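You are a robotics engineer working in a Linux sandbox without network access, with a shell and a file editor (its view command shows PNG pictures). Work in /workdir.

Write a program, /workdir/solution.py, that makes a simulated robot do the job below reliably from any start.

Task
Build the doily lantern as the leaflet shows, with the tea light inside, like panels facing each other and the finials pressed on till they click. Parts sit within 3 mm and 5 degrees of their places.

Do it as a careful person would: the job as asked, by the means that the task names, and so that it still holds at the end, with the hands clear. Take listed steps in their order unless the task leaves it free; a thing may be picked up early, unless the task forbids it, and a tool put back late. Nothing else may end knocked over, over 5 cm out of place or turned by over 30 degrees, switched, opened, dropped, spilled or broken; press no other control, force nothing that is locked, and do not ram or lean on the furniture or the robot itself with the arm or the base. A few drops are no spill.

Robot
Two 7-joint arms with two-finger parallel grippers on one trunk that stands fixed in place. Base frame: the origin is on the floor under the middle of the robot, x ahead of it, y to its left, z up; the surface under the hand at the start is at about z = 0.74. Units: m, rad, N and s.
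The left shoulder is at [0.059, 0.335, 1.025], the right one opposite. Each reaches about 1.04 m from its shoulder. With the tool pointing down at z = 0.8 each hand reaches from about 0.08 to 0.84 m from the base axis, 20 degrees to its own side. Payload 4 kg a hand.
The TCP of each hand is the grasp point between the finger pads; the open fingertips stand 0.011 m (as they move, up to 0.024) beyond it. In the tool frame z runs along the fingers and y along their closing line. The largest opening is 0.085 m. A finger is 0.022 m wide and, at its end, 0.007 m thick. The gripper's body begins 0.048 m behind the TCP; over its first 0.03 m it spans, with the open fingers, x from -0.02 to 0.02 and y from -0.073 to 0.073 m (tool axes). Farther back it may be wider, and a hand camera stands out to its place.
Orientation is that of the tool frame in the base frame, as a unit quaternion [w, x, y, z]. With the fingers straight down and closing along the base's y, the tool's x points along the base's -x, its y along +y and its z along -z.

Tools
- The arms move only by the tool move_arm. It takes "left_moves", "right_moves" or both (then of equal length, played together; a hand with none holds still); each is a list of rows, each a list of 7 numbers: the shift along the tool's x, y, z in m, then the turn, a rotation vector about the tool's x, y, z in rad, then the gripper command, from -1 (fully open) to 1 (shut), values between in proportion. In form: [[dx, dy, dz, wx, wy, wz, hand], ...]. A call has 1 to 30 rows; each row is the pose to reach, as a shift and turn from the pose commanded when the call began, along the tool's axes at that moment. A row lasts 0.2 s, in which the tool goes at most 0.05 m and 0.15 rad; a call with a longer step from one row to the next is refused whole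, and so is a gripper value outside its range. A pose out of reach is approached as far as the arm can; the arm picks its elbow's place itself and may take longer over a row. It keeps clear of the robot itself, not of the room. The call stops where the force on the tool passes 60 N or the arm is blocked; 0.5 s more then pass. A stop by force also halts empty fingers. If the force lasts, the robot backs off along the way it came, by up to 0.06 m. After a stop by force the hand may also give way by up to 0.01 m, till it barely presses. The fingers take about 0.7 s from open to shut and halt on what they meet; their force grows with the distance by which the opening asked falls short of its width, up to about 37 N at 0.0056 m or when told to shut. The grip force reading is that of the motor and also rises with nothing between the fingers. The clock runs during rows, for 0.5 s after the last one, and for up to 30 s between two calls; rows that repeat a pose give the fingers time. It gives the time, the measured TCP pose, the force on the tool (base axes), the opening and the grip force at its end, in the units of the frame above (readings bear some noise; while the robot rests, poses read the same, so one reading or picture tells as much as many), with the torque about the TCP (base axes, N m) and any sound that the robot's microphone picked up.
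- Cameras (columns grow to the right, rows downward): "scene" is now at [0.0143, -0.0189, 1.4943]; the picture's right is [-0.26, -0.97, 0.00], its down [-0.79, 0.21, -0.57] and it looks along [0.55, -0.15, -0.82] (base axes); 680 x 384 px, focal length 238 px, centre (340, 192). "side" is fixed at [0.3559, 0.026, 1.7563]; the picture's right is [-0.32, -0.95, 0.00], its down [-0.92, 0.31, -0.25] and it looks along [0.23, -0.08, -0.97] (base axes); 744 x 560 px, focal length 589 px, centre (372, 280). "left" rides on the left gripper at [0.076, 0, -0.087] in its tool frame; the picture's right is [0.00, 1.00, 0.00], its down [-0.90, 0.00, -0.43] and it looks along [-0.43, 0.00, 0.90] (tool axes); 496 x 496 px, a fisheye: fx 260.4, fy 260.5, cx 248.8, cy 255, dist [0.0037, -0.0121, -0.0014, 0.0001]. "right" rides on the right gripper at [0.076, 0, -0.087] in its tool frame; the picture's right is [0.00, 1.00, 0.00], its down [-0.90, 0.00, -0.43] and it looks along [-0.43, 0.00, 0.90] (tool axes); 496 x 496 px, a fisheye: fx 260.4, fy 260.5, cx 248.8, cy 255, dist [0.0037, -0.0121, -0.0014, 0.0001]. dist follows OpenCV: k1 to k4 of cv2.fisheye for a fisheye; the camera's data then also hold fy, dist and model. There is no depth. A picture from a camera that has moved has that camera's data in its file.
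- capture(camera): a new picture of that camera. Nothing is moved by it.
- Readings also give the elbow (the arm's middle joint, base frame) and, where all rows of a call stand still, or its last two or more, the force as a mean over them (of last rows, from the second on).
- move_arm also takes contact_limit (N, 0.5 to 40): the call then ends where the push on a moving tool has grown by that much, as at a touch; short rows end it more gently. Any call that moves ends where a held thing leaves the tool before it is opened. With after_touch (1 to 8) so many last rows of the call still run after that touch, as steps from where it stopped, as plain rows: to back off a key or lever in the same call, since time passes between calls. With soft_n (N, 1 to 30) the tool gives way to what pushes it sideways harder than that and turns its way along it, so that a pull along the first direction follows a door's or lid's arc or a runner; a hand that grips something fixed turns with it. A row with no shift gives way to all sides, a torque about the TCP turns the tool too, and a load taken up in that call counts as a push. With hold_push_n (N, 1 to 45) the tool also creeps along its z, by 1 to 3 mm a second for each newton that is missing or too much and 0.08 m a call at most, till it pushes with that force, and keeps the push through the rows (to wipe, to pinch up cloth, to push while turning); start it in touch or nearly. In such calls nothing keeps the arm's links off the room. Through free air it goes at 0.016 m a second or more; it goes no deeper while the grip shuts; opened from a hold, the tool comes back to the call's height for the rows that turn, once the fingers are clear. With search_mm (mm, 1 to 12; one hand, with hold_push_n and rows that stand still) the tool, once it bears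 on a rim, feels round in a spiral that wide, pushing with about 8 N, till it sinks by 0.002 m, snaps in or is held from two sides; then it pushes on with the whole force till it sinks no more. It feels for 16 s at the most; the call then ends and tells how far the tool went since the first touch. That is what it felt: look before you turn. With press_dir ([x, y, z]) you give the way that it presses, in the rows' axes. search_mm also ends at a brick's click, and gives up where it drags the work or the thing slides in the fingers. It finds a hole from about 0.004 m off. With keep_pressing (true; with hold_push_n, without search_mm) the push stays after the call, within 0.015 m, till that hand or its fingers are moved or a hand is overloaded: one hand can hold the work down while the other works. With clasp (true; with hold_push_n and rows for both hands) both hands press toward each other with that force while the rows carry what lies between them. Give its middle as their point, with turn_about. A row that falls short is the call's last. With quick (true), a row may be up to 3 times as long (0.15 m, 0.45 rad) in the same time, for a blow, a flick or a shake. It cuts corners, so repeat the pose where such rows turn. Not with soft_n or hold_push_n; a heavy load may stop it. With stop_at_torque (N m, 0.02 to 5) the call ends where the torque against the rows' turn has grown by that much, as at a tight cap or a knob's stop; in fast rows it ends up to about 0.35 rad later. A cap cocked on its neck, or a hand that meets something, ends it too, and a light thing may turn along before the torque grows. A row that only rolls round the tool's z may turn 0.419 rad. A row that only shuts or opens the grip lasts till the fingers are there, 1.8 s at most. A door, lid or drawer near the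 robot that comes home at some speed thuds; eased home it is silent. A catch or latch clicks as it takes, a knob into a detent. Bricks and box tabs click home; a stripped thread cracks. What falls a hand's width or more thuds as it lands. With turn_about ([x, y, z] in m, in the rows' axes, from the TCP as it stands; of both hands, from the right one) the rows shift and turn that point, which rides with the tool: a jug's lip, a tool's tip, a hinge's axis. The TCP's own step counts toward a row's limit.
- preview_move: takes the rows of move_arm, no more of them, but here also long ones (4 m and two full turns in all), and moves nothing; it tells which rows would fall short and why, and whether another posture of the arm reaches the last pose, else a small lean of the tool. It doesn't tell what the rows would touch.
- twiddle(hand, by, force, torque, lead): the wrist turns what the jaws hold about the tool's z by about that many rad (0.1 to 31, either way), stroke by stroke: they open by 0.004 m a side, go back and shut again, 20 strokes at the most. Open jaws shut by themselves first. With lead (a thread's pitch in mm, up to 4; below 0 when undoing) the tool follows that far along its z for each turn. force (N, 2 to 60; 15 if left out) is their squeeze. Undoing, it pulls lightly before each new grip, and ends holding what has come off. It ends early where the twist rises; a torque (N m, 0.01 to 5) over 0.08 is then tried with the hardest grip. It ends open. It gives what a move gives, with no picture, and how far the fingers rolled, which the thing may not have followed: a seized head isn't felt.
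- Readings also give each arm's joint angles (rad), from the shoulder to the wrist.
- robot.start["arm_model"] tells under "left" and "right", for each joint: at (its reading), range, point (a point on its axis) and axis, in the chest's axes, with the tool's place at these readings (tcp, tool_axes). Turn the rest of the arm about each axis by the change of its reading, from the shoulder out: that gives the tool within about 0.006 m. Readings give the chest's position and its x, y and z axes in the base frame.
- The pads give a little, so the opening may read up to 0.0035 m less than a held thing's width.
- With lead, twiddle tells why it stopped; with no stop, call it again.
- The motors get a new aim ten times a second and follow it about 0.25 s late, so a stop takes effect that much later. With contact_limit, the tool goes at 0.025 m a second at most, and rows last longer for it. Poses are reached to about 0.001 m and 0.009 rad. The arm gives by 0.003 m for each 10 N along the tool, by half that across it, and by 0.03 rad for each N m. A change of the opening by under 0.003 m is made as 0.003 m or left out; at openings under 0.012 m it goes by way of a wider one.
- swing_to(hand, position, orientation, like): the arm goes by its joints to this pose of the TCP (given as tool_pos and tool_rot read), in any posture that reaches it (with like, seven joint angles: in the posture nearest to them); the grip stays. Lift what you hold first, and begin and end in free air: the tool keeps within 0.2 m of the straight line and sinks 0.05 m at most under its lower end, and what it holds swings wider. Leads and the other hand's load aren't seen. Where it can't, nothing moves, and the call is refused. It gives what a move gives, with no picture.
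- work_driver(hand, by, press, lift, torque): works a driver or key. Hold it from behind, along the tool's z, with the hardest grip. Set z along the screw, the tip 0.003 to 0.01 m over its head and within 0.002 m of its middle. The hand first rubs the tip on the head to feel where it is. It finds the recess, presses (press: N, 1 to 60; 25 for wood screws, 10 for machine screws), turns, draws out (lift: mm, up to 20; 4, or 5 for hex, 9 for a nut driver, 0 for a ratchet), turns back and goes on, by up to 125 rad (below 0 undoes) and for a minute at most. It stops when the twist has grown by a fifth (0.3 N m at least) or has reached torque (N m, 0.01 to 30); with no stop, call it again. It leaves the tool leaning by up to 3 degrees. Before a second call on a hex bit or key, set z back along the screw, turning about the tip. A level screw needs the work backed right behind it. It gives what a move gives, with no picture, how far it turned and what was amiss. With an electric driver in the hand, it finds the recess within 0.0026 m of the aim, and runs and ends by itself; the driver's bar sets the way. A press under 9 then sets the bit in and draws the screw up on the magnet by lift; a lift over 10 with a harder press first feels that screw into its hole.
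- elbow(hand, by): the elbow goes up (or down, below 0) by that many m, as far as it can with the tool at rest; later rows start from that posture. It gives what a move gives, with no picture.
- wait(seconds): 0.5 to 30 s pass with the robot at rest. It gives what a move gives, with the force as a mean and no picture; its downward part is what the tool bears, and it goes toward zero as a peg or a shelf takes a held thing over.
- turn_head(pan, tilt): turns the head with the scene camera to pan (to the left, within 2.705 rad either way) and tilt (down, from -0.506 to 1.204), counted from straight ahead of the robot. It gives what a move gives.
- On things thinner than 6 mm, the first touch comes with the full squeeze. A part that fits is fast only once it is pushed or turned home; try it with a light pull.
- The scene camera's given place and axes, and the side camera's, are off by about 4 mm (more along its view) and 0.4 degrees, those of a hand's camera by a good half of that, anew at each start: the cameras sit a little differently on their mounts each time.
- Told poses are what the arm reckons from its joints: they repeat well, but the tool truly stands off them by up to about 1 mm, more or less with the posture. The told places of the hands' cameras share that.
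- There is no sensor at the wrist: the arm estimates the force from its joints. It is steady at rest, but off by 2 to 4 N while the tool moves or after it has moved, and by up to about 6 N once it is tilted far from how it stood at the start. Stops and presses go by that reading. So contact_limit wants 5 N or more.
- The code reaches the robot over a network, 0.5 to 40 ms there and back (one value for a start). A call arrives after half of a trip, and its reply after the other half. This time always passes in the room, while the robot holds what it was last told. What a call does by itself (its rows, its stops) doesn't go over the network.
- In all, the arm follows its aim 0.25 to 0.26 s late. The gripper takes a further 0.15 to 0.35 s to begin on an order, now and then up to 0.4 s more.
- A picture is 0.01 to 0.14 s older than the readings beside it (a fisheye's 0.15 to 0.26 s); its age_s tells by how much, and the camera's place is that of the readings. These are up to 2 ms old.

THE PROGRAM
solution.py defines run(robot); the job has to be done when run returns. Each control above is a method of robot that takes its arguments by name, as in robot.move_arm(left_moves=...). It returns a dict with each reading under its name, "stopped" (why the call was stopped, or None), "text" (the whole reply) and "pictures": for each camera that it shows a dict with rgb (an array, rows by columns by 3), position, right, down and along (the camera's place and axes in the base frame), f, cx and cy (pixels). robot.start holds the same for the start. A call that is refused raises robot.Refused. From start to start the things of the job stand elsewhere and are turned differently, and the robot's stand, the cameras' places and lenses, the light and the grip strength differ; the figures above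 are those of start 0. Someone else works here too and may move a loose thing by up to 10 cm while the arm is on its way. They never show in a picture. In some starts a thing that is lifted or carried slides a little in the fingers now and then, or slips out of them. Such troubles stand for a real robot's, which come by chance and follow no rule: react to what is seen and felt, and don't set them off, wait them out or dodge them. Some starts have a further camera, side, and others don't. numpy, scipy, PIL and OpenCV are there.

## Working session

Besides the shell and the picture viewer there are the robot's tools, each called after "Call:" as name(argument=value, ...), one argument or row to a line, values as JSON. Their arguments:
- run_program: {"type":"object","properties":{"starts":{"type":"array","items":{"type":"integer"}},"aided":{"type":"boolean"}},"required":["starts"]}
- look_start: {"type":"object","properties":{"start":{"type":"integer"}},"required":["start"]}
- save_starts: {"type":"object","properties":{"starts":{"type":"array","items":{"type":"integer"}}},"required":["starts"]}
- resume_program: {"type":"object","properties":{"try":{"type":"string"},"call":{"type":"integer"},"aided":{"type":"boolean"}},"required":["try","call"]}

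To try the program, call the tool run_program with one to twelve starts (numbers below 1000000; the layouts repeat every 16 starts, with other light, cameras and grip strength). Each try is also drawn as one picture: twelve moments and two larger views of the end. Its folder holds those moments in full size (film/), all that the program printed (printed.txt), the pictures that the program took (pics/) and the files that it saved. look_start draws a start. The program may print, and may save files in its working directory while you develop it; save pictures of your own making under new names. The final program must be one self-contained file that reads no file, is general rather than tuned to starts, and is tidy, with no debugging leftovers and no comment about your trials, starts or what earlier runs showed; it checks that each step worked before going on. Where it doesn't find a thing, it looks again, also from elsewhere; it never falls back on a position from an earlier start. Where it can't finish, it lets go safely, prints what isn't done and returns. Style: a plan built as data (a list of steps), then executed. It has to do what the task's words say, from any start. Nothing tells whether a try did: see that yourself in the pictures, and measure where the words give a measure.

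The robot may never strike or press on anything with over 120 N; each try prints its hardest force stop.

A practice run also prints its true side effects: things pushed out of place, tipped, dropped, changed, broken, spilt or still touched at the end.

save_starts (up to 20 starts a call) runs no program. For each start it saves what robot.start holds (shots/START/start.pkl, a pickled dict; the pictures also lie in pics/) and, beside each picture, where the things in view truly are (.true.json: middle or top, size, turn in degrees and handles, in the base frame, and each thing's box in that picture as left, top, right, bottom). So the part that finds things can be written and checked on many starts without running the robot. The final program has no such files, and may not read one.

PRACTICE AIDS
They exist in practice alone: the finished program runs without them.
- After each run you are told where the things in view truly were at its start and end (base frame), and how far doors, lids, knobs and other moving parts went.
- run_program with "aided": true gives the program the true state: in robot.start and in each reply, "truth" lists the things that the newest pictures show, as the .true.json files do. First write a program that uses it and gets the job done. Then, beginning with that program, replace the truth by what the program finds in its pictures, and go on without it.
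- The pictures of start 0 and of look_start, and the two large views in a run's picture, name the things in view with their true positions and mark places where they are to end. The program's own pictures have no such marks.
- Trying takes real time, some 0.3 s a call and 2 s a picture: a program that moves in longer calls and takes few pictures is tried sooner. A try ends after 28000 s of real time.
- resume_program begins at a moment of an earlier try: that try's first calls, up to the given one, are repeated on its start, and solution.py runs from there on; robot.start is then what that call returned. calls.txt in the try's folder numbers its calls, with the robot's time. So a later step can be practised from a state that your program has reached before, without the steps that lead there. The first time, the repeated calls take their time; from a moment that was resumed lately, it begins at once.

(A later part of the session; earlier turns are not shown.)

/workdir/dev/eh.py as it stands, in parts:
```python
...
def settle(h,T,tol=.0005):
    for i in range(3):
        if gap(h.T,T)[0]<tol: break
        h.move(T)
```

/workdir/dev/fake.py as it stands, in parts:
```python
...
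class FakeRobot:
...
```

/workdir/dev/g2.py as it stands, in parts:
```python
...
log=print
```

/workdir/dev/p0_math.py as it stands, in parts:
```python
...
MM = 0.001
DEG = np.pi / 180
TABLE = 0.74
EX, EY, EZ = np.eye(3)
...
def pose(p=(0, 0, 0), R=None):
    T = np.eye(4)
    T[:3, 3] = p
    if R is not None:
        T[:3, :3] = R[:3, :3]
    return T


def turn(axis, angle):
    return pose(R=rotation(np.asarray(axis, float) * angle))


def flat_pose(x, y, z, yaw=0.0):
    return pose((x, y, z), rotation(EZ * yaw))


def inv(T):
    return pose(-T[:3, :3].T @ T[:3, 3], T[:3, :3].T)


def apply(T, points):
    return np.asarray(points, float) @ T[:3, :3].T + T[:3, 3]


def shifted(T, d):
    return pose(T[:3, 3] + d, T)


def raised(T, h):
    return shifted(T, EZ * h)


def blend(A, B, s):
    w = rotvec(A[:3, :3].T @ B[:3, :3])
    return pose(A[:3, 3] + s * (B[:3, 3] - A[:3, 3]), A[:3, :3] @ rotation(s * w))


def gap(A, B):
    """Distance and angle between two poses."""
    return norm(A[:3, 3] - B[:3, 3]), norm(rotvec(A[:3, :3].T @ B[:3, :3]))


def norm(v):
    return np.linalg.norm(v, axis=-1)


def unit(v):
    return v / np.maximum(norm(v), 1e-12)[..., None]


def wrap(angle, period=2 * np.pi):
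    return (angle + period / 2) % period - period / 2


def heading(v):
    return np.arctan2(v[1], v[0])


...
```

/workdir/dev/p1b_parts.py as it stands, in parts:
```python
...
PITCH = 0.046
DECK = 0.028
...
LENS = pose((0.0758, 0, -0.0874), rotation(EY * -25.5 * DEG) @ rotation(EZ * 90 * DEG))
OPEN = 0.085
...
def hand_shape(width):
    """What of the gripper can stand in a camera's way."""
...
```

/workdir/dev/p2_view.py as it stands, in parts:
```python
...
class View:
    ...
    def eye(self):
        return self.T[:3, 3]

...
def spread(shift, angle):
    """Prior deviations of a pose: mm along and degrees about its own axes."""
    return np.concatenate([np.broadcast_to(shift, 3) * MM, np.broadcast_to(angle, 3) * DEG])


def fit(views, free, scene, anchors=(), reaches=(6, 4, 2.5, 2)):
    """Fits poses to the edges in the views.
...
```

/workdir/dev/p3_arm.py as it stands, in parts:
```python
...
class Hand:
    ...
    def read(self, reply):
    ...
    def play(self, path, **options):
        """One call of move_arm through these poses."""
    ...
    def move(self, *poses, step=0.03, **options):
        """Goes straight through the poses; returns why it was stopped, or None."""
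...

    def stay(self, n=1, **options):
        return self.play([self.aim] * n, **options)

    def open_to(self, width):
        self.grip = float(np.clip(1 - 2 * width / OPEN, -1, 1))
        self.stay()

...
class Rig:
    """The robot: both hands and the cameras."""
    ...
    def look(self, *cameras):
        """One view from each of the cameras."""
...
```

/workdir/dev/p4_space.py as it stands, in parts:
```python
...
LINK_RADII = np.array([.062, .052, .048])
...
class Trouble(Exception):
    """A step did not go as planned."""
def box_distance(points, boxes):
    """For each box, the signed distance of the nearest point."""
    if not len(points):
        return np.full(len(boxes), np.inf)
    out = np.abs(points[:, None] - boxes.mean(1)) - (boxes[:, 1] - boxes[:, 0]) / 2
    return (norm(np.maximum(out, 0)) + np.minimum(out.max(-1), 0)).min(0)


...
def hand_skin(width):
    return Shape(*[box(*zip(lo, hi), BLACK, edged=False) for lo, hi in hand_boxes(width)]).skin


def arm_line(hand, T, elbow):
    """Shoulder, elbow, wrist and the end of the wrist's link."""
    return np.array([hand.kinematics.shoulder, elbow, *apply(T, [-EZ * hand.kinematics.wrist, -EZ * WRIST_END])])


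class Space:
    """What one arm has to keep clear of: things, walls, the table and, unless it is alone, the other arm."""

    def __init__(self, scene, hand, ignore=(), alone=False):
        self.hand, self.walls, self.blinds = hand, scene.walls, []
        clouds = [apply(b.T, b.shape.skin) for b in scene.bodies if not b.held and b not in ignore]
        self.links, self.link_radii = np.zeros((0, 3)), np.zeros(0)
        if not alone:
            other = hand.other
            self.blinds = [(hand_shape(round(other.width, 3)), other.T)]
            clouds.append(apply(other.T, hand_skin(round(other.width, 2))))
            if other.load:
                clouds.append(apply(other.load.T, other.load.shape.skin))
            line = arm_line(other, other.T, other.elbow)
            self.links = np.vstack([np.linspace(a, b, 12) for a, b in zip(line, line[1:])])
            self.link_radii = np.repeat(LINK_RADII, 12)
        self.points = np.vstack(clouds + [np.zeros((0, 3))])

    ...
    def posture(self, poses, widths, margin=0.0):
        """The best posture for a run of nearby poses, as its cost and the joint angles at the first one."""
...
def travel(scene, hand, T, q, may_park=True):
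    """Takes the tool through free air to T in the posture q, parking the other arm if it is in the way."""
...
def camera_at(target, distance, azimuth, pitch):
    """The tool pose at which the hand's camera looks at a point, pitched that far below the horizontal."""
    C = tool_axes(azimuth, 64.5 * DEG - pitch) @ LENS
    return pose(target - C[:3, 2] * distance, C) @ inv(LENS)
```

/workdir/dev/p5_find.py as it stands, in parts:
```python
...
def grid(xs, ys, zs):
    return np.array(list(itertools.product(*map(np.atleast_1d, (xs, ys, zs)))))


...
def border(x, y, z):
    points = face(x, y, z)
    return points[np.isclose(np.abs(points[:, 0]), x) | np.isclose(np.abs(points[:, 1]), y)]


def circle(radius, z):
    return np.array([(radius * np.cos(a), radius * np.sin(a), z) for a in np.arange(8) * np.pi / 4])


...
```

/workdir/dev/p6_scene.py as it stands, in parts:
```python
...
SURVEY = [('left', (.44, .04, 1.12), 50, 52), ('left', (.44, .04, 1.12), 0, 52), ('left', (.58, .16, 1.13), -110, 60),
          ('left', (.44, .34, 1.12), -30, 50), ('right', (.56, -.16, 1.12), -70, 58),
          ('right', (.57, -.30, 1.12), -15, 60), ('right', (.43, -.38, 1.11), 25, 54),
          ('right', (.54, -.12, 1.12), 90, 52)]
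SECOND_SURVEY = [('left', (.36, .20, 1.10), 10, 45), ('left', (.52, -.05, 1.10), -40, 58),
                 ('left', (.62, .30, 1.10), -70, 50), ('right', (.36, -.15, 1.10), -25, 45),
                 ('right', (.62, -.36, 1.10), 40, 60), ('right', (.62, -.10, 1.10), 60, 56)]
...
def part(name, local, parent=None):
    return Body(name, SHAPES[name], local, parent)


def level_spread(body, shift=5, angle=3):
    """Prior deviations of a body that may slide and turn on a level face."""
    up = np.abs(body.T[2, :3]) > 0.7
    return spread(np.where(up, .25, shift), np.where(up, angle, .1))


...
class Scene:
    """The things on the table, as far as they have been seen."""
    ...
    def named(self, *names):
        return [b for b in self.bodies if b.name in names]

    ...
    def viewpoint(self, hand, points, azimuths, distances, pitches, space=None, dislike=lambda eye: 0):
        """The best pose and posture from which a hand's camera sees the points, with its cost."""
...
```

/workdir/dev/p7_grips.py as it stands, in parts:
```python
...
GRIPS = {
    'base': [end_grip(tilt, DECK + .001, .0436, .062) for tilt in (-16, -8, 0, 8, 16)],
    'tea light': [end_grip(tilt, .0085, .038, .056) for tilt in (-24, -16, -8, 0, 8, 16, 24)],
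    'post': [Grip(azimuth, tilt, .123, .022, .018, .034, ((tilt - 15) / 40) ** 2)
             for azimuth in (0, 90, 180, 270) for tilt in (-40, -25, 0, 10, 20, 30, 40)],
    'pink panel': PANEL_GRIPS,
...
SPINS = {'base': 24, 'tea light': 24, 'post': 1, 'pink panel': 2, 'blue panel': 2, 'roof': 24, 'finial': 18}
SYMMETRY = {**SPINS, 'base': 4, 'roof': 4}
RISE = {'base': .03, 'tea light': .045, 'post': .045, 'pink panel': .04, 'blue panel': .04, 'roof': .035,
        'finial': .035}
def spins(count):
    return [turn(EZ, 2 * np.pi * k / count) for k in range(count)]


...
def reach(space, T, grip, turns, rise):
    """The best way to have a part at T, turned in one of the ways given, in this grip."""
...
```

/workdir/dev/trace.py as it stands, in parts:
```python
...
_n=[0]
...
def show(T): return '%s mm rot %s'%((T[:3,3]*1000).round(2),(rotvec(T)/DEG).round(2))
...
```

```bash
cd /workdir/dev; cat p6_scene.py p7_grips.py; echo ------; cat trace.py g2.py fake.py dbg.py e5.py t5.py truth.py
```

```text
# ---------------------------------------------------------------- what is on the table

SURVEY = [('left', (.44, .04, 1.12), 50, 52), ('left', (.44, .04, 1.12), 0, 52), ('left', (.58, .16, 1.13), -110, 60),
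          ('left', (.44, .34, 1.12), -30, 50), ('right', (.56, -.16, 1.12), -70, 58),
          ('right', (.57, -.30, 1.12), -15, 60), ('right', (.43, -.38, 1.11), 25, 54),
          ('right', (.54, -.12, 1.12), 90, 52)]
SECOND_SURVEY = [('left', (.36, .20, 1.10), 10, 45), ('left', (.52, -.05, 1.10), -40, 58),
                 ('left', (.62, .30, 1.10), -70, 50), ('right', (.36, -.15, 1.10), -25, 45),
                 ('right', (.62, -.36, 1.10), 40, 60), ('right', (.62, -.10, 1.10), 60, 56)]
WORK_AREA = np.array([(.28, -.66), (.90, .42)])
ON_TABLE = spread((5, 5, .2), (.05, .05, 3))
LYING = turn(EY, np.pi / 2)
LEAST_SCORE = {'post rack': .5, 'panel rack': .25, 'base': .45, 'roof': .62, 'finial': .62, 'tea light': .7}


def part(name, local, parent=None):
    return Body(name, SHAPES[name], local, parent)


def level_spread(body, shift=5, angle=3):
    """Prior deviations of a body that may slide and turn on a level face."""
    up = np.abs(body.T[2, :3]) > 0.7
    return spread(np.where(up, .25, shift), np.where(up, angle, .1))


def walls(far, right):
    """The planes that bound the arms' room: one leaning back from the table at far, one upright at right."""
    back = -rotation(EY * LEAFLET_LEAN)[:, 0]
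    return np.array([[*back, -back @ (far, 0, TABLE)], [0, 1, 0, -right]])


class Scene:
    """The things on the table, as far as they have been seen."""

    def __init__(self, rig):
        self.rig, self.walls = rig, walls(.74, -.58)
        lid = Shape(box((.33, .90), (-.55, .50), (.929, .930), WHITE, edged=False))
        lid.skin = thinned(lid.skin, .025)
        self.bodies = self.unknown = [Body('unseen things', lid, np.eye(4))]

    def named(self, *names):
        return [b for b in self.bodies if b.name in names]

    def riders(self, body):
        return [b for b in self.bodies if body in b.lineage()[1:]]

    def look_from(self, hand, T):
        q = Space(self, hand, alone=True).posture([T], [hand.width])[1]
        if q is None:
            return []
        travel(self, hand, T, q)
        return self.rig.look(hand.name)

    def look_around(self, places):
        views = []
        for name, lens, azimuth, pitch in places:
            hand = self.rig.hands[name]
            park(self, hand.other)
            views += self.look_from(hand, camera_at(np.array(lens), 0, azimuth * DEG, pitch * DEG))
        return views

    def survey(self):
        """Finds the whole kit, and how the hands' cameras sit."""
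        views = self.look_around(SURVEY)
        try:
            self.identify(views)
        except Trouble:
            self.bodies = self.unknown
            self.identify(views + self.look_around(SECOND_SURVEY))
        self.read_grooves(self.posts, views)

    def is_free(self, body, T):
        """Whether a body at T would stand clear of the other things."""
        others = [b for b in self.bodies if body not in b.lineage() and not b.held]
        points = np.vstack([apply(b.T, b.shape.skin) for b in others] + [np.zeros((0, 3))])
        behind = [apply(inv(b.T), T[:3, 3]) for b in self.named('leaflet')]
        return (box_distance(apply(inv(T), points), body.shape.boxes).min() > -3 * MM
                and not any(x > 0 and abs(y) < .25 for x, y, _ in behind))

    def locate(self, views, body, area):
        """Looks for a body, with what it carries, anywhere in an area; says whether it was found."""
        group, small = [body] + self.riders(body), body.shape.radius < 0.04
        period = {'base': 90, 'roof': 90, 'tea light': 1}.get(body.name, 180) if len(group) == 1 else 360
        turns = np.arange(0, period, 30 if small else 6) * DEG
        for score, motion in itertools.islice(search(views, group, area, turns, .003 if small else .005), 12):
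            if score > LEAST_SCORE[body.name] and self.is_free(body, motion @ body.T):
                body.put(motion @ body.T)
                near = body.middle[:2] + np.array([[-.012], [.012]])
                body.put(next(search(views, group, near, np.arange(-6, 7, 2) * DEG, .002))[1] @ body.T)
                return True
        return False

    def add(self, views, name, T, area=WORK_AREA, contents=()):
        body = part(name, raised(T, TABLE))
        self.bodies = self.bodies + [body] + [part(n, local, body) for n, local in contents]
        if not self.locate(views, body, area):
            raise Trouble(f'the {name} was not found')
        return body

    def calibrate(self, views, free, anchors=(), reaches=(6, 4, 2.5)):
        hands = self.rig.hands.values()
        pads = [Body('pads', OPEN_PADS, np.eye(4), hand) for hand in hands]
        cameras = {**{h.mount: spread(2.5, .35) for h in hands}, **{v: spread(.3, .04) for v in views}}
        return fit(views, {**free, **cameras}, self.bodies, pads + list(anchors), reaches)

    def identify(self, views):
        self.bodies, upright = [], np.eye(4)
        self.base, self.roof = self.add(views, 'base', upright), self.add(views, 'roof', upright)
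        self.calibrate(views, {b: ON_TABLE for b in self.bodies})
        post_rack = self.add(views, 'post rack', upright,
                             contents=[('post', pose((0, .048 * k, RACK_FLOOR))) for k in np.arange(4) - 1.5])
        panel_rack = self.add(views, 'panel rack', upright,
                              contents=[('pink panel', pose((0, .038 * k, RACK_FLOOR))) for k in np.arange(4) - 1.5])
        self.posts, self.panels = self.riders(post_rack), self.riders(panel_rack)
        free = {b: ON_TABLE for b in self.bodies if b.parent is None}
        self.calibrate(views, free, self.posts)
        for panel in self.panels:
            panel.name = paper_colour(views, panel, self.bodies)
            panel.shape = SHAPES[panel.name]
            self.best_fit(views, panel, [panel.T @ turn(EX, a * DEG) for a in (-3.5, 3.5)],
                          spread((1, .7, .3), (1, .2, 1)), (4, 2.5, 2))
        if sum(p.name == 'pink panel' for p in self.panels) != 2:
            raise Trouble('the colours of the panels could not be told apart')
        free.update({b: spread((.7, .7, .3), (.2, .2, 1)) for b in self.posts})
        free.update({b: spread((1, 1, .3), (1, .2, 1)) for b in self.panels})
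        self.calibrate(views, free, reaches=(2.5, 2))
        farthest = {b: apply(b.T, b.shape.corners)[:, 0].max() for b in self.bodies}
        leaflet = part('leaflet', find_leaflet(views, max(.68, farthest[self.roof] - .03)))
        self.bodies.append(leaflet)
        self.walls = walls(max(leaflet.T[0, 3], *farthest.values()) + .04, table_edge(views))
        area = np.array([WORK_AREA[0], (WORK_AREA[1, 0], max(post_rack.T[1, 3], panel_rack.T[1, 3]) + .06)])
        self.finials = [self.add(views, 'finial', raised(LYING, .0079), area) for _ in range(4)]
        self.tea = self.add(views, 'tea light', upright, area)
        for body in self.finials:
            self.orient(views, body)
        fit(views, {self.tea: ON_TABLE}, self.bodies, reaches=(3, 2))

    def best_fit(self, views, body, poses, deviations, reaches=(5, 3, 2)):
        """Fits a body from each of these poses and keeps the best; returns the shares of outline found."""
        results = []
        for T in poses:
            body.put(T, body.parent)
            results.append((fit(views, {body: deviations}, self.bodies, reaches=reaches)[body], body.local))
        body.local = max(results, key=lambda r: r[0])[1]
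        return [share for share, _ in results]

    def orient(self, views, body, count=6):
        """Finds which way round a small lying body points."""
        spins = [shifted(turn(EZ, a) @ shifted(body.T, -body.middle), body.middle)
                 for a in np.arange(count) * 2 * np.pi / count]
        shares = self.best_fit(views, body, spins, level_spread(body, 3, 25), (3, 2, 1.5))
        return max(shares)

    def viewpoint(self, hand, points, azimuths, distances, pitches, space=None, dislike=lambda eye: 0):
        """The best pose and posture from which a hand's camera sees the points, with its cost."""
        space = space or Space(self, hand, alone=True)
        placed = [(b.shape, b.T) for b in self.bodies] + space.blinds
        target, options = points.mean(0) + EZ * 0.02, []
        for azimuth, distance, pitch in itertools.product(azimuths, distances, pitches):
            T = camera_at(target, distance, azimuth, pitch * DEG)
            options.append((4 * distance + dislike((T @ LENS)[:3, 3]), T))
        best = (np.inf, None, None)
        for cost, T in sorted(options, key=lambda option: option[0]):
            if cost < best[0]:
                effort, q = space.posture([T], [OPEN], margin=0.025)
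                if cost + effort < best[0]:
                    cost += effort + 3 * (1 - in_sight(placed, (T @ LENS)[:3, 3], points).mean())
                    best = min(best, (cost, T, q), key=lambda option: option[0])
        return best

    def look_at(self, points, azimuths, distances=(.2, .25, .3), pitches=(35, 48, 60), hands=None):
        """A view of the points by the empty hand that gets the best one."""
        options = [(self.viewpoint(hand, points, azimuths, distances, pitches), hand)
                   for hand in hands or self.rig.hands.values() if not hand.load]
        (_, T, q), hand = min(options, key=lambda option: option[0][0])
        if q is None:
            return []
        hand.open_to(OPEN)
        travel(self, hand, T, q)
        return self.rig.look(hand.name)

    def read_grooves(self, posts, views=()):
        """Looks at posts from their corners until it is plain which of their faces have the grooves."""
        views, unsure = list(views), list(posts)
        for side in (45, -45, 25, -25, 70, -70):
            facing = wrap(heading(unsure[0].T[:, 0]), np.pi / 2)
            points = np.array([apply(p.T, (0, 0, PIN_TOP)) for p in unsure]) - EZ * 0.002
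            fresh = self.look_at(points - EZ * 0.04, facing + (side + np.array([-10, 0, 10])) * DEG,
                                 pitches=(25, 35, 45))
            if fresh:
                fit(views + fresh, {**{p: level_spread(p, .7, 1) for p in posts}, fresh[0]: spread(1.5, .2)},
                    self.bodies, reaches=(4, 2.5, 2))
            views += fresh
            for post in list(unsure):
                quarters, certainty = groove_turn(views, post, self.bodies)
                log('groove', quarters, round(certainty, 2))
                if certainty > 0.6:
                    post.local = post.local @ turn(EZ, quarters * np.pi / 2)
                    unsure.remove(post)
            if not unsure:
                return
        raise Trouble('the grooves of a post could not be made out')


# ---------------------------------------------------------------- grips and the choice among them

class Grip:
    """Where the tool stands on a part: its fingertips reach depth past a point of the part's axis."""

    def __init__(self, azimuth, tilt, height, depth, width, opening, cost=0.0):
        self.width, self.opening, self.cost, self.tilt = width, opening, cost, tilt
        self.local = (pose(EZ * height) @ tool_axes(azimuth * DEG, tilt * DEG)
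                      @ pose(EZ * (depth - tip_length(width))))


def end_grip(tilt, lowest, width, opening, cost=0.0):
    """A grip from above whose lowest pad corner is at a given height of the part."""
    return Grip(0, tilt, lowest + PAD * abs(np.sin(tilt * DEG)), 0, width, opening, cost + (tilt / 20) ** 2)


def side_grip(azimuth, tilt, radius, lowest, width, opening, cost=0.0):
    """A slanting grip from the top end that can also take the part off the table as it lies."""
    s, c = abs(np.sin(tilt * DEG)), np.cos(tilt * DEG)
    depth = (radius - 1.2 * MM - PAD * c) / s
    return Grip(azimuth, tilt, lowest + depth * c + PAD * s, depth, width, opening, cost)


PANEL_GRIPS = [Grip(0, tilt, PANEL_HEIGHT, .022, .003, .018, ((tilt - 5) / 25) ** 2)
               for tilt in (-30, -15, 0, 10, 20, 30)]
GRIPS = {
    'base': [end_grip(tilt, DECK + .001, .0436, .062) for tilt in (-16, -8, 0, 8, 16)],
    'tea light': [end_grip(tilt, .0085, .038, .056) for tilt in (-24, -16, -8, 0, 8, 16, 24)],
    'post': [Grip(azimuth, tilt, .123, .022, .018, .034, ((tilt - 15) / 40) ** 2)
             for azimuth in (0, 90, 180, 270) for tilt in (-40, -25, 0, 10, 20, 30, 40)],
    'pink panel': PANEL_GRIPS,
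    'blue panel': PANEL_GRIPS,
    'roof': [end_grip(tilt, .029, .0204, .040) for tilt in (-24, -12, 0, 12, 24)],
    'finial': [side_grip(0, sign * tilt, .0079, lowest, .0158, .032, cost) for sign in (1, -1) for tilt, lowest, cost in
               ((90, -.003, 0), (80, -.002, 0), (70, -.002, 0), (58, -.004, .2), (45, -.005, .4), (32, -.004, .2))],
}
SPINS = {'base': 24, 'tea light': 24, 'post': 1, 'pink panel': 2, 'blue panel': 2, 'roof': 24, 'finial': 18}
SYMMETRY = {**SPINS, 'base': 4, 'roof': 4}
RISE = {'base': .03, 'tea light': .045, 'post': .045, 'pink panel': .04, 'blue panel': .04, 'roof': .035,
        'finial': .035}


def spins(count):
    return [turn(EZ, 2 * np.pi * k / count) for k in range(count)]


class Reach:
    """A way for a hand to be at a part with a grip: the part's pose, the tool's, and the posture above it."""

    def __init__(self, cost=np.inf, T=None, spin=None, q=None):
        self.cost, self.T, self.spin, self.q = cost, T, spin, q


def reach(space, T, grip, turns, rise):
    """The best way to have a part at T, turned in one of the ways given, in this grip."""
    best = Reach()
    for spin in turns:
        tool = T @ spin @ grip.local
        if tool[2, 2] < 0.05 and abs(tool[2, 1]) < 0.15:
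            cost, q = space.posture([raised(tool, rise), tool], (grip.width, grip.opening))
            if cost < best.cost:
                best = Reach(cost, tool, spin, q)
    return best


------
import pickle, time as _time
_n=[0]
def _wrap_rig():
    call,look=Rig.call,Rig.look
    def c(self,control,**a):
        try: r=call(self,control,**a)
        except Exception as e:
            _n[0]+=0; open('trace.txt','a').write('REFUSED %s %s\n'%(control,str(e)[:400])); raise
        _n[0]+=1
        h=a.get('hand') or ('left' if 'left_moves' in a else 'right')
        rows=a.get(h+'_moves'); opt={k:v for k,v in a.items() if 'moves' not in k and k not in('hand','position','orientation','like')}
        std=('time_s','left_','right_','chest','head pan','left joints','right joints','stops so far')
        extra=[l for l in r['text'].split('\n') if not l.startswith(std)]
        s='#%d t=%.0f %s %s %s %s -> p=%s F=%s w=%.1f g=%s %s'%(_n[0],r['time_s'],h[0].upper(),control[:5],('n%d d=%s'%(len(rows),(np.array(rows[-1][:3])*1000).round(1).tolist())) if rows else '',opt or '',
            (np.array(r[h+'_tool_pos'])*1000).round(1).tolist(),r[h+'_ft_force'],r[h+'_width']*1000,r[h+'_grasp_force'],' | '.join(extra))
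        open('trace.txt','a').write(s+'\n'); self.last=r
        if VERBOSE[0]: print(s)
        return r
    def l(self,*cams):
        told={n:h.T.copy() for n,h in self.hands.items()}
        vs=look(self,*cams)
        for v in vs:
            _n[0]+=1; v.id=_n[0]
            d=dict(v.__dict__); d['rgb']=d['rgb'].astype(np.uint8); d['mount']=v.mount.local.copy(); d['readT']=told
            for k in list(d):
                if k in('image','linear','classes','hand_mask'): del d[k]
            pickle.dump(d,open('v%03d_%s.pkl'%(_n[0],v.camera),'wb')); open('trace.txt','a').write('#%d look %s\n'%(_n[0],v.camera))
        return vs
    Rig.call,Rig.look=c,l
VERBOSE=[False]
_wrap_rig()
def show(T): return '%s mm rot %s'%((T[:3,3]*1000).round(2),(rotvec(T)/DEG).round(2))
np.set_printoptions(precision=3,suppress=True,linewidth=200)
import glob,time,os
for f in ['p0_math','p1_shape','p1b_parts','p2_view','p3_arm','p4_space','p5_find','p6_scene','p7_grips','p8_build','fake','dbg']:
    if os.path.exists(f'/workdir/dev/{f}.py'): exec(compile(open(f'/workdir/dev/{f}.py').read(),f,'exec'))
import sys; sys.path.insert(0,'/workdir/dev')
from truth import truth
def survey_views(s): return lvs('%s_start%d/../%s_start%d/..//%s_start%d'%(('006' if s<8 else '007',s)*3),{}) if 0 else [lv(f,M) for M in [{}] for f in sorted(glob.glob('/workdir/runs/%s_start%d/v*.pkl'%('006' if s<8 else '007',s)))]
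def true_bodies(s):
    B=[];po=[];pa=[]
    for t in truth(s):
        x,y,z=t['centre']; a=t['yaw']*DEG; n=t['name']
        k={'lantern base':'base','lantern roof':'roof','tea light':'tea light'}.get(n)
        if k: B.append(Body(k,SHAPES[k],flat_pose(x,y,TABLE,a)))
        elif n=='lantern post': po.append(Body('post',SHAPES['post'],flat_pose(x,y,.745,a)))
        elif n=='doily panel': pa.append(Body('panel',None,flat_pose(x,y,z,a)@turn(EX,3.5*DEG)@pose((0,0,-.0545))))
        elif n=='brass finial': B.append(Body('finial',SHAPES['finial'],flat_pose(x,y,.7479,a)@turn(EY,np.pi/2)@pose((0,0,-.011))))
    po.sort(key=lambda b:b.T[1,3]); pa.sort(key=lambda b:b.T[1,3])
    for i,b in enumerate(pa): b.name='blue panel' if i<2 else 'pink panel'; b.shape=SHAPES[b.name]
    for n,L in(('post rack',po),('panel rack',pa)):
        c=np.mean([b.T[:3,3] for b in L],0); B.append(Body(n,SHAPES[n],flat_pose(c[0],c[1],TABLE,heading(L[-1].T[:3,3]-L[0].T[:3,3])-np.pi/2)))
    return B+po+pa

log=print
import pickle
class FakeRobot:
    class Refused(Exception): pass
    def __init__(s,n): s.start=pickle.load(open(f'/workdir/shots/{n}/start.pkl','rb')); s.state=dict(s.start); s.log=[]
    def swing_to(s,hand,position,orientation,like):
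        st=s.state; st[hand+'_tool_pos']=position; st[hand+'_tool_rot']=orientation; st[hand+'_joint angles']=like
        ch=pose(s.start['chest position'],np.array(s.start['chest axes']).T)
        st[hand+'_elbow']=Kinematics(s.start['arm_model'][hand],ch).forward(np.array([like]))[0][0,3]; s.log.append((hand,np.round(position,2)))
        return dict(st)
    def capture(s,camera): return s.start
import pickle
def tool_of(rd,h):
    q=rd[h+'_tool_rot']; return pose(rd[h+'_tool_pos'],Rotation.from_quat([q[1],q[2],q[3],q[0]]).as_matrix())
def load_view(f,mounts):
    p=pickle.load(open(f,'rb')); rd=p['reading']
    if 'left_tool_rot' not in rd:
        v=View(p['cam'],p,mounts[p['cam']],{},{}); v.name=p['name']
        v.tools={p['cam']:v.told@inv(pose((.0758,0,-.0874),rotation(EY*-25.5*DEG)@rotation(EZ*90*DEG)))}; v.widths={p['cam']:.085}; return v
    v=View(p['cam'],p,mounts[p['cam']],{h:tool_of(rd,h) for h in('left','right')},{h:rd[h+'_width'] for h in('left','right')}); v.name=p['name']; v.rd=rd
    return v
def overlay(v,bodies,scene=(),sc=4,pad=12,crop=None,raw=False,found=True):
    scn=list(scene)+[b for b in bodies if b not in scene]
    px=np.vstack([v.project(apply(b.seen_at(v),b.shape.corners)) for b in bodies])
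    lo=np.clip(px.min(0)-pad,0,v.size-2).astype(int); hi=np.clip(px.max(0)+pad,lo+2,v.size).astype(int)
    if crop is not None: lo=np.array(crop[:2]); hi=np.array(crop[2:])
    im=cv2.resize(np.clip(v.image[lo[1]:hi[1],lo[0]:hi[0],::-1]*200,0,255).astype(np.uint8),None,fx=sc,fy=sc,interpolation=cv2.INTER_CUBIC)
    if not raw:
      for b in bodies:
        loc,n,t,w=find_edges(v,b,scn,2)
        P=v.project(apply(b.seen_at(v),loc))
        for p,tt,ww in zip(P,t,w):
            ok=ww>0.1 and norm(p-tt)<1
            cv2.circle(im,tuple((((p-lo+.5)*sc-.5)*16).astype(int)),16,(0,255,0) if ok else (0,0,255),-1,cv2.LINE_AA,4)
    return im
def sheet(ims,out,W=1500):
    rows=[];cur=[];x=0
    for i in ims:
        i=i[:,:W]
        if x+i.shape[1]>W: rows.append(cur);cur=[];x=0
        cur.append(i);x+=i.shape[1]
    rows.append(cur)
    M=np.zeros((sum(max(i.shape[0] for i in r) for r in rows),max(sum(i.shape[1] for i in r) for r in rows),3),np.uint8);y=0
    for r in rows:
        x=0
        for i in r: M[y:y+i.shape[0],x:x+i.shape[1]]=i;x+=i.shape[1]
        y+=max(i.shape[0] for i in r)
    cv2.imwrite(out,M)
def show(T): return '%s mm rot %s'%((T[:3,3]*1000).round(2),(rotvec(T)/DEG).round(2))
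np.set_printoptions(precision=4,suppress=True,linewidth=200)

def lv(f,mounts=None):
    d=pickle.load(open(f,'rb')); v=View.__new__(View); v.__dict__.update(d); v.rgb=v.rgb.astype(np.float32); v.local=np.eye(4)
    if mounts is None: v.mount=Mount(); v.mount.local=d['mount']
    else: v.mount=mounts.setdefault(v.camera,Mount())
    v.image=v.rgb/v.white(); v.linear=v.image**2.2; return v
def lvs(run,mounts=None,lo=0,hi=9999):
    import glob,re
    fs=sorted(glob.glob(f'/workdir/runs/{run}*/v*.pkl'),key=lambda f:int(re.search(r'/v(\d+)_',f)[1]))
    return [lv(f,mounts) for f in fs if lo<=int(re.search(r'/v(\d+)_',f)[1])<=hi]

class FH:
    def __init__(s,name,T=None): s.name=name; s.T=T
    def seen_at(s,v): return v.tools[s.name]
class Sc: 
    bodies=[]; walls=np.array([[0,1,0,.58],[-1,0,.25,.80-.25*.74]])
def lens_at(p,az,pitch): return camera_at(np.array(p),0,az*DEG,pitch*DEG)
SURVEY={'left':[((.44,.04,1.12),0,52),((.58,.16,1.13),-70,60),((.44,.34,1.12),-30,50)],
        'right':[((.57,-.28,1.12),-25,60),((.43,-.38,1.11),25,54),((.54,-.12,1.12),70,52)]}
def run(robot):
    rig=Rig(robot); sc=Sc(); sc.bodies=[Body('zone',Shape(box((.35,.9),(-.55,.45),(.92,.93),WHITE,edged=False)),np.eye(4))]
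    sc.bodies[0].shape.skin=thinned(sc.bodies[0].shape.skin,.025)
    for h in (rig.left,rig.right):
        park(sc,h.other)
        for p,az,pitch in SURVEY[h.name]:
            T=lens_at(p,az,pitch); c,q=Space(sc,h).posture([T],h.width)
            travel(sc,h,T,q); rig.look(h.name)
exec(open('g2.py').read())
rig=Rig(FakeRobot(0)); sc=Scene(rig); sc.walls=walls(.85,-.58)
base=part('base',np.eye(4)); q4=spins(4)
G={'post':[S@pose((-PITCH,-PITCH,.008)) for S in q4],'pink panel':[S@pose((0,-PITCH,DECK)) for S in q4],'roof':[pose((0,0,.138))],'finial':[S@pose((-PITCH,-PITCH,.145)) for S in q4]}
for x,y,yaw in [(.46,-.1,0),(.52,-.1,0),(.58,-.1,0),(.52,0,0),(.52,-.2,0),(.52,-.1,20),(.52,-.1,45),(.52,-.1,70)][int(sys.argv[1])::2]:
    base.local=flat_pose(x,y,TABLE,yaw*DEG); sc.bodies=[base]; print(x,y,yaw); t=time.time()
    for n,goals in G.items():
        new=[part(n,g,base) for g in goals]; sc.bodies+=new
        if n=='roof': continue
        for h in rig.hands.values():
            out=[]
            for b in new:
                sp=Space(sc,h,[b],alone=True); r=[(reach(sp,b.T,g,spins(SYMMETRY[n]),.16 if 'pan' in n else .06).cost+g.cost,g.tilt) for g in GRIPS[n]]
                out.append('%.1f@%d(%d)'%(*min(r),sum(c<3 for c,_ in r)))
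            print('   ',n,h.name,*out,end='')
        print()
    print('    %.0fs'%(time.time()-t))
import json,glob,numpy as np
def truth(s):
    T={}
    for f in glob.glob(f'/workdir/shots/{s%16}/pics/*.true.json'):
        for t in json.load(open(f))['things']: T[(t['name'],tuple(t['centre']))]=t
    return [T[k] for k in sorted(T)]
if __name__=='__main__':
  for s in range(16):
    print('--',s,end=' ')
    for t in truth(s):
        if any(w in t['name'] for w in('base','roof','tea','finial','rack')): print(t['name'].split()[-1][:4] if 'rack' not in t['name'] else t['name'][:3]+'R','%.3f %.3f %d'%(*t['centre'][:2],t['yaw']),end='; ')
    print()
```

View /workdir/start0/pics/000_side.png

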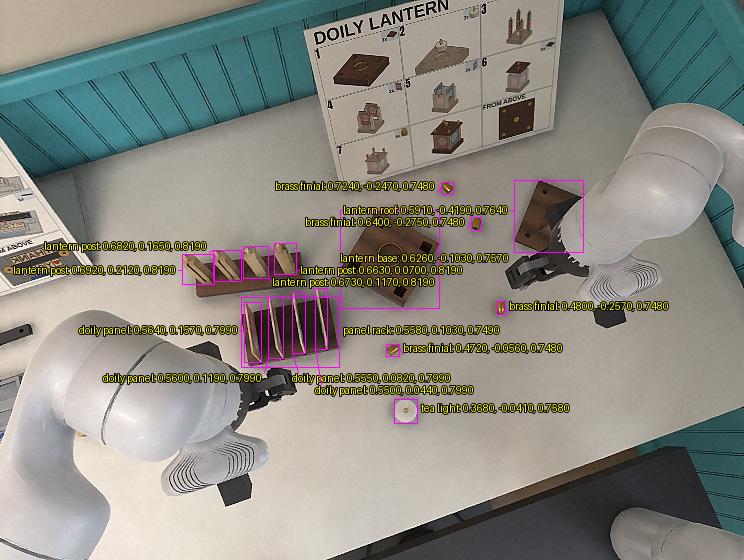

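```bash
cd /workdir/dev; cat > p8_build.py <<'EOF'
# ---------------------------------------------------------------- taking parts and putting them in

ENTRY = {'base': 0.0, 'tea light': .0074, 'post': .020, 'pink panel': .110, 'blue panel': .110, 'roof': .0193,
         'finial': .0123}
HOVER = {'base': .03, 'tea light': .04, 'post': .045, 'pink panel': .15, 'blue panel': .15, 'roof': .045,
         'finial': .035}
SEATS = {'tea light': pose((0, 0, DECK)), 'post': pose((-PITCH, -PITCH, .008)), 'pink panel': pose((0, -PITCH, DECK)),
         'blue panel': pose((0, -PITCH, DECK)), 'roof': pose((0, 0, .138)), 'finial': pose((-PITCH, -PITCH, .145))}
MOUTHS = {'tea light': circle(.023, .008), 'post': border(.011, .011, .022), 'roof': border(.05, .05, .03),
          'pink panel': grid((-.039, .039), 0, (.113, .125)), 'blue panel': grid((-.039, .039), 0, (.113, .125)),
          'finial': grid(0, 0, (.010, .014, .018, .036))}
PECKS = np.array([(0, 0), (0, 0), (0, 1), (0, -1), (1, 0), (-1, 0), (0, 2), (0, -2), (1, 1), (-1, -1), (1, -1), (-1, 1)])


def grip_spread(body, slide=1.5, swing=2.0):
    """Prior deviations of a held body, which can slide and swing between the pads but hardly across them."""
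    across = np.abs(body.local[1, :3]) > 0.7
    return spread(np.where(across, .4, slide), np.where(across, swing, .6))


class Builder:
    def __init__(self, robot):
        self.rig = Rig(robot)
        self.scene = Scene(self.rig)
        self.hands = list(self.rig.hands.values())
        self.fitted = []

    # ---- choosing

    def way_to_take(self, hand, body, grip, space=None):
        space = space or Space(self.scene, hand, [body], alone=True)
        return reach(space, body.T, grip, spins(SPINS[body.name]), RISE[body.name])

    def way_to_put(self, hand, body, seat, grip, space=None):
        space = space or Space(self.scene, hand, [body], alone=True)
        return reach(space, seat.T, grip, spins(SYMMETRY[seat.name]), HOVER[seat.name])

    def choose(self, bodies, seat):
        """The part, hand and grip with which a seat is filled most easily, or None."""
        best, least = None, np.inf
        for hand in self.hands:
            spaces = {b: Space(self.scene, hand, [b], alone=True) for b in bodies}
            for grip in sorted(GRIPS[seat.name], key=lambda g: g.cost):
                if grip.cost < least:
                    cost, body = min(((self.way_to_take(hand, b, grip, spaces[b]).cost, b) for b in bodies),
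                                     key=lambda option: option[0])
                    cost += grip.cost
                    if cost < least:
                        cost += self.way_to_put(hand, body, seat, grip, spaces[body]).cost
                    if cost < least:
                        best, least = (hand, body, grip), cost
        log('choose', seat.name, best and (best[0].name, best[2].tilt), round(least, 2))
        return best

    # ---- taking

    def take(self, hand, body, grip):
        scene, name = self.scene, body.name
        way = self.way_to_take(hand, body, grip)
        hand.open_to(grip.opening)
        travel(scene, hand, raised(way.T, RISE[name]), way.q)
        views = self.rig.look(hand.name)
        before = body.T
        share = fit(views, {body: level_spread(body, 2.5, 4 if name == 'finial' else 1.5), views[0]: spread(.5, .05)},
                    scene.bodies)[body]
        log('take', name, 'share %.2f' % share, show(inv(before) @ body.T))
        if share < 0.4:
            raise Trouble(f'the {name} is not where it was')
        body.local = body.local @ way.spin
        tool = body.T @ grip.local
        hand.settle(raised(tool, RISE[name] - .005))
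        stopped = hand.move(raised(tool, 0), step=.005, contact_limit=8)
        if stopped:
            raise Trouble(f'the fingers met something beside the {name}')
        hand.open_to(max(grip.width - .006, 0))
        hand.stay(2)
        if abs(hand.width - grip.width + .001) > .0025:
            raise Trouble(f'the grip missed the {name}')
        hand.load, body.parent, body.local = body, hand, inv(grip.local)
        hand.move(raised(tool, .02), step=.005)
        hand.move(raised(tool, RISE[name]), step=.015)

    # ---- putting in

    def watch(self, hand, seat):
        """Brings the other hand's camera to where it sees the seat from aside; returns the cameras to use."""
        other, points = hand.other, apply(seat.T, MOUTHS[seat.name])
        space = Space(self.scene, other, sinking=HOVER[seat.name])
        own = unit((hand.T @ LENS)[:3, 3] - points.mean(0))
        _, T, q = self.scene.viewpoint(other, points, np.arange(0, 360, 20) * DEG, (.2, .25, .3), (20, 35, 50), space,
                                       lambda eye: 2 * (unit(eye - points.mean(0))[:2] @ unit(own[:2])) ** 2)
        if q is not None:
            other.open_to(OPEN)
            try:
                travel(self.scene, other, T, q, may_park=False)
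                return hand.name, other.name
            except Trouble as trouble:
                log('no watcher', trouble)
        return hand.name,

    def measure(self, hand, cameras, reaches):
        """Measures the held part against the base and what stands on it."""
        scene, body, base = self.scene, hand.load, self.scene.base
        views = self.rig.look(*cameras)
        free = {body: grip_spread(body), base: spread((2, 2, .7), (.1, .1, 1))}
        free.update({v: spread(1.2, .2) for v in views[1:]})
        posts = [b for b in self.fitted if b.name == 'post']
        free.update({p: spread((.3, .3, .1), (.1, .1, .7)) for p in posts})
        a, b = body.local, base.T
        shares = fit(views, free, scene.bodies, [b for b in self.fitted if b not in posts], reaches)
        log('  measure', body.name, 'part %.2f' % shares[body], show(inv(a) @ body.local), '| base %.2f' % shares[base],
            show(inv(b) @ base.T), [round(shares[x], 2) for x in self.fitted])
        return shares

    def put(self, hand, seat, grip):
        scene, body, name = self.scene, hand.load, seat.name
        way = self.way_to_put(hand, body, seat, grip)
        target = lambda height: raised(seat.T @ way.spin @ inv(body.local), height)
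        travel(scene, hand, raised(way.T, HOVER[name]), way.q)
        if name != 'base':
            cameras = self.watch(hand, seat)
            self.measure(hand, cameras, (6, 4, 2.5, 2))
            hand.settle(target(HOVER[name] - .01))
        for attempt, peck in enumerate(PECKS):
            hand.move(target(ENTRY[name] + .004), step=.005, contact_limit=8)
            if name != 'base' and attempt < 2:
                self.measure(hand, cameras, (4, 2.5, 2))
            aside = seat.T[:3, :2] @ peck * 0.9 * MM
            hand.settle(shifted(target(ENTRY[name] + .003), aside))
            start = hand.aim
            if not hand.move(raised(start, -.008), step=.0015, contact_limit=6):
                hand.move(raised(start, -ENTRY[name] - .0045), step=.004, contact_limit=8)
            off = inv(seat.T @ way.spin) @ body.T
            log('  lowered', name, attempt, show(off), hand.force)
            if off[2, 3] < (.009 if name == 'finial' else .002):
                break
            hand.move(raised(start, .002), step=.005)
        else:
            raise Trouble(f'the {name} would not go in')
        hand.open_to(grip.opening)
        hand.load = None
        body.local, body.parent = seat.local @ way.spin, seat.parent
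        hand.move(raised(hand.aim, RISE[name]), step=.01, contact_limit=10)
        views = self.rig.look(hand.name) if name == 'base' else self.rig.look(*cameras)
        before = body.T
        free = {body: spread((1, 1, 2), (1, 1, 2)), **{v: spread(1, .15) for v in views}}
        share = fit(views, free, scene.bodies, [scene.base] * (name != 'base') + self.fitted, (4, 2.5, 2))[body]
        log('  placed', name, 'share %.2f' % share, show(inv(before) @ body.T))
        body.local = seat.local @ way.spin

    # ---- the steps

    def survey(self):
        self.scene.survey()

    def site_cost(self, T):
        cost = norm((T[:2, 3] - (.49, -.06)) / (.05, .09)) ** 2 + (wrap(heading(T[:, 0]), np.pi / 2) / (25 * DEG)) ** 2
        for body in self.scene.bodies:
            if body is not self.scene.base and body.parent is None:
                room = box_distance(apply(inv(T) @ body.T, body.shape.skin), np.array([[(-.064, -.064, -1), (.064, .064, 1)]]))[0]
                least, wish = {'finial': (.02, .09), 'tea light': (.025, .04), 'roof': (.02, .05)}.get(body.name, (.045, .08))
                cost += np.inf if room < least else 3 * max(0, (wish - room) / (wish - least)) ** 2
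        return cost

    def site_base(self):
        base = self.scene.base
        sites = [flat_pose(x, y, TABLE, a * DEG) for x, y, a in grid(np.arange(.41, .62, .015), np.arange(-.30, .08, .015), 0)]
        site = min(sites, key=self.site_cost)
        log('site', show(base.T), self.site_cost(base.T), '->', show(site), self.site_cost(site))
        if self.site_cost(base.T) > self.site_cost(site) + 2:
            seat = part('base', site)
            hand, body, grip = self.choose([base], seat)
            self.take(hand, body, grip)
            self.put(hand, seat, grip)
        base.local = flat_pose(*base.T[:2, 3], TABLE, wrap(heading(base.T[:, 0]), np.pi / 2))

    def install(self, name, quarter):
        seat = part(name, turn(EZ, quarter * np.pi / 2) @ SEATS[name], self.scene.base)
        choice = self.choose([b for b in self.scene.named(name) if b not in self.fitted], seat)
        if not choice:
            raise Trouble(f'no way to bring a {name} to its place')
        hand, body, grip = choice
        self.take(hand, body, grip)
        self.put(hand, seat, grip)
        self.fitted.append(body)
        if name == 'finial':
            self.press(body)

    def press(self, finial):
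        pass


PLAN = [('find the parts', Builder.survey),
        ('set the base within reach', Builder.site_base),
        ('put the tea light in the ring', Builder.install, 'tea light', 0),
        *[('stand a post in its socket', Builder.install, 'post', k) for k in (1, 2, 0, 3)],
        *[('slide in a pink panel', Builder.install, 'pink panel', k) for k in (1, 3)],
        *[('slide in a blue panel', Builder.install, 'blue panel', k) for k in (0, 2)],
        ('lay the roof on the pins', Builder.install, 'roof', 0),
        *[('press on a finial', Builder.install, 'finial', k) for k in (1, 2, 0, 3)]]


def run(robot):
    builder = Builder(robot)
    for k, (title, action, *arguments) in enumerate(PLAN):
        log('==', title)
        try:
            action(builder, *arguments)
        except Trouble as trouble:
            print('Stopped:', trouble)
            return


EOF
python - <<'EOF'
import re
p='/workdir/dev/p3_arm.py'; s=open(p).read()
s=s.replace('''    def stay(self, n=1, **options):''','''    def settle(self, T):
        """Goes to a pose and makes up for what the arm falls short of it."""
        self.move(T, step=.01)
        for _ in range(3):
            distance, angle = gap(self.T, T)
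            if distance < 0.25 * MM and angle < 0.12 * DEG:
                break
            self.play([self.aim @ blend(np.eye(4), inv(self.T) @ T, 0.8)] * 2)

    def stay(self, n=1, **options):''')
open(p,'w').write(s)
p='/workdir/dev/p4_space.py'; s=open(p).read()
s=s.replace('''def __init__(self, scene, hand, ignore=(), alone=False):''','''def __init__(self, scene, hand, ignore=(), alone=False, sinking=0.0):''')
s=s.replace('''            self.blinds = [(hand_shape(round(other.width, 3)), other.T)]
            clouds.append(apply(other.T, hand_skin(round(other.width, 2))))
            if other.load:
                clouds.append(apply(other.load.T, other.load.shape.skin))
            line = arm_line(other, other.T, other.elbow)
            self.links = np.vstack([np.linspace(a, b, 12) for a, b in zip(line, line[1:])])
            self.link_radii = np.repeat(LINK_RADII, 12)
''','''            tools = [raised(other.T, -depth) for depth in np.linspace(0, sinking, int(sinking / .04) + 1)]
            self.blinds = [(hand_shape(round(other.width, 3)), other.T)]
            clouds += [apply(T, hand_skin(round(other.width, 2))) for T in tools]
            if other.load:
                clouds.append(apply(other.load.T, other.load.shape.skin))
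            lines = [arm_line(other, T, other.elbow) for T in tools]
            self.links = np.vstack([np.linspace(a, b, 12) for line in lines for a, b in zip(line, line[1:])])
            self.link_radii = np.tile(np.repeat(LINK_RADII, 12), len(lines))
''')
open(p,'w').write(s)
p='/workdir/dev/trace.py'; s=open(p).read()
s+='''def log(*a):
    s=' '.join(map(str,a)); open('trace.txt','a').write('LOG '+s+'\\n'); open('log.txt','a').write('[%d %.0fs] '%(_n[0],_time.process_time())+s+'\\n')
'''
open(p,'w').write(s)
EOF
cat > mk.sh <<'EOF'
#!/bin/bash
cd /workdir/dev; cat p0_math.py p1_shape.py p1b_parts.py p2_view.py p3_arm.py p4_space.py p5_find.py p6_scene.py p7_grips.py p8_build.py "$@" trace.py > ../solution.py
EOF
./mk.sh; python - <<'EOF'
exec(open('/workdir/dev/g2.py').read())
for n in (0,5):
  rig=Rig(FakeRobot(n)); sc=Scene(rig)
  for name,lens,az,pitch in SURVEY+SECOND_SURVEY:
    h=rig.hands[name]; print(name,lens,az,round(Space(sc,h,alone=True).posture([camera_at(np.array(lens),0,az*DEG,pitch*DEG)],[.085])[0],2),end='; ')
  print()
EOF
```

```text
left (0.44, 0.04, 1.12) 50 0.15; left (0.44, 0.04, 1.12) 0 0.13; left (0.58, 0.16, 1.13) -110 0.09; left (0.44, 0.34, 1.12) -30 0.44; right (0.56, -0.16, 1.12) -70 0.1; right (0.57, -0.3, 1.12) -15 0.2; right (0.43, -0.38, 1.11) 25 0.43; right (0.54, -0.12, 1.12) 90 0.09; left (0.36, 0.2, 1.1) 10 0.25; left (0.52, -0.05, 1.1) -40 1.51; left (0.62, 0.3, 1.1) -70 0.05; right (0.36, -0.15, 1.1) -25 0.31; right (0.62, -0.36, 1.1) 40 0.14; right (0.62, -0.1, 1.1) 60 0.82; 
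left (0.44, 0.04, 1.12) 50 0.15; left (0.44, 0.04, 1.12) 0 0.13; left (0.58, 0.16, 1.13) -110 0.09; left (0.44, 0.34, 1.12) -30 0.44; right (0.56, -0.16, 1.12) -70 0.1; right (0.57, -0.3, 1.12) -15 0.2; right (0.43, -0.38, 1.11) 25 0.43; right (0.54, -0.12, 1.12) 90 0.09; left (0.36, 0.2, 1.1) 10 0.25; left (0.52, -0.05, 1.1) -40 1.54; left (0.62, 0.3, 1.1) -70 0.05; right (0.36, -0.15, 1.1) -25 0.31; right (0.62, -0.36, 1.1) 40 0.14; right (0.62, -0.1, 1.1) 60 0.83; 
```

Call:
run_program(
  starts=[0],
)

```text
start 0: the program ran to its end; ended at 283 s after 191 calls; force stops 0; side effects: lantern post3 is still touched; picture: runs/008_start0/film.png
truly, at the start (base frame, m): lantern base middle [0.626, -0.103, 0.757], turned 41.0 degrees; lantern post middle [0.692, 0.212, 0.819], turned 79.0 degrees; lantern post middle [0.682, 0.165, 0.819], turned 79.0 degrees; lantern post middle [0.673, 0.117, 0.819], turned -11.0 degrees; lantern post middle [0.663, 0.07, 0.819], turned -101.0 degrees; tea light middle [0.368, -0.041, 0.758], turned 164.0 degrees; doily panel middle [0.564, 0.157, 0.799], turned -7.0 degrees; doily panel middle [0.555, 0.082, 0.799], turned -7.0 degrees; doily panel middle [0.56, 0.119, 0.799], turned -7.0 degrees; doily panel middle [0.55, 0.044, 0.799], turned -7.0 degrees; lantern roof middle [0.591, -0.419, 0.764], turned -133.0 degrees; brass finial middle [0.64, -0.275, 0.748], turned -36.0 degrees; brass finial middle [0.48, -0.257, 0.748], turned 160.0 degrees; brass finial middle [0.472, -0.056, 0.748], turned -75.0 degrees; brass finial middle [0.724, -0.247, 0.748], turned 25.0 degrees; panel rack middle [0.558, 0.103, 0.749], turned -97.0 degrees
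truly, at the end (base frame, m): lantern base middle [0.575, -0.12, 0.757], turned 105.0 degrees; lantern post middle [0.692, 0.212, 0.819], turned 79.0 degrees; lantern post middle [0.682, 0.165, 0.819], turned 79.0 degrees; lantern post middle [0.673, 0.117, 0.819], turned -11.0 degrees; lantern post middle [0.622, -0.164, 0.846], turned 94.0 degrees; tea light middle [0.575, -0.12, 0.786], turned 59.0 degrees; doily panel middle [0.564, 0.157, 0.799], turned -7.0 degrees; doily panel middle [0.555, 0.082, 0.799], turned -7.0 degrees; doily panel middle [0.56, 0.119, 0.799], turned -7.0 degrees; doily panel middle [0.55, 0.044, 0.799], turned -7.0 degrees; lantern roof middle [0.591, -0.419, 0.764], turned -133.0 degrees; brass finial middle [0.64, -0.275, 0.748], turned -36.0 degrees; brass finial middle [0.48, -0.257, 0.748], turned 160.0 degrees; brass finial middle [0.472, -0.056, 0.748], turned -75.0 degrees; brass finial middle [0.724, -0.247, 0.748], turned 25.0 degrees; panel rack middle [0.558, 0.103, 0.749], turned -97.0 degrees
Stopped: the post would not go in
```

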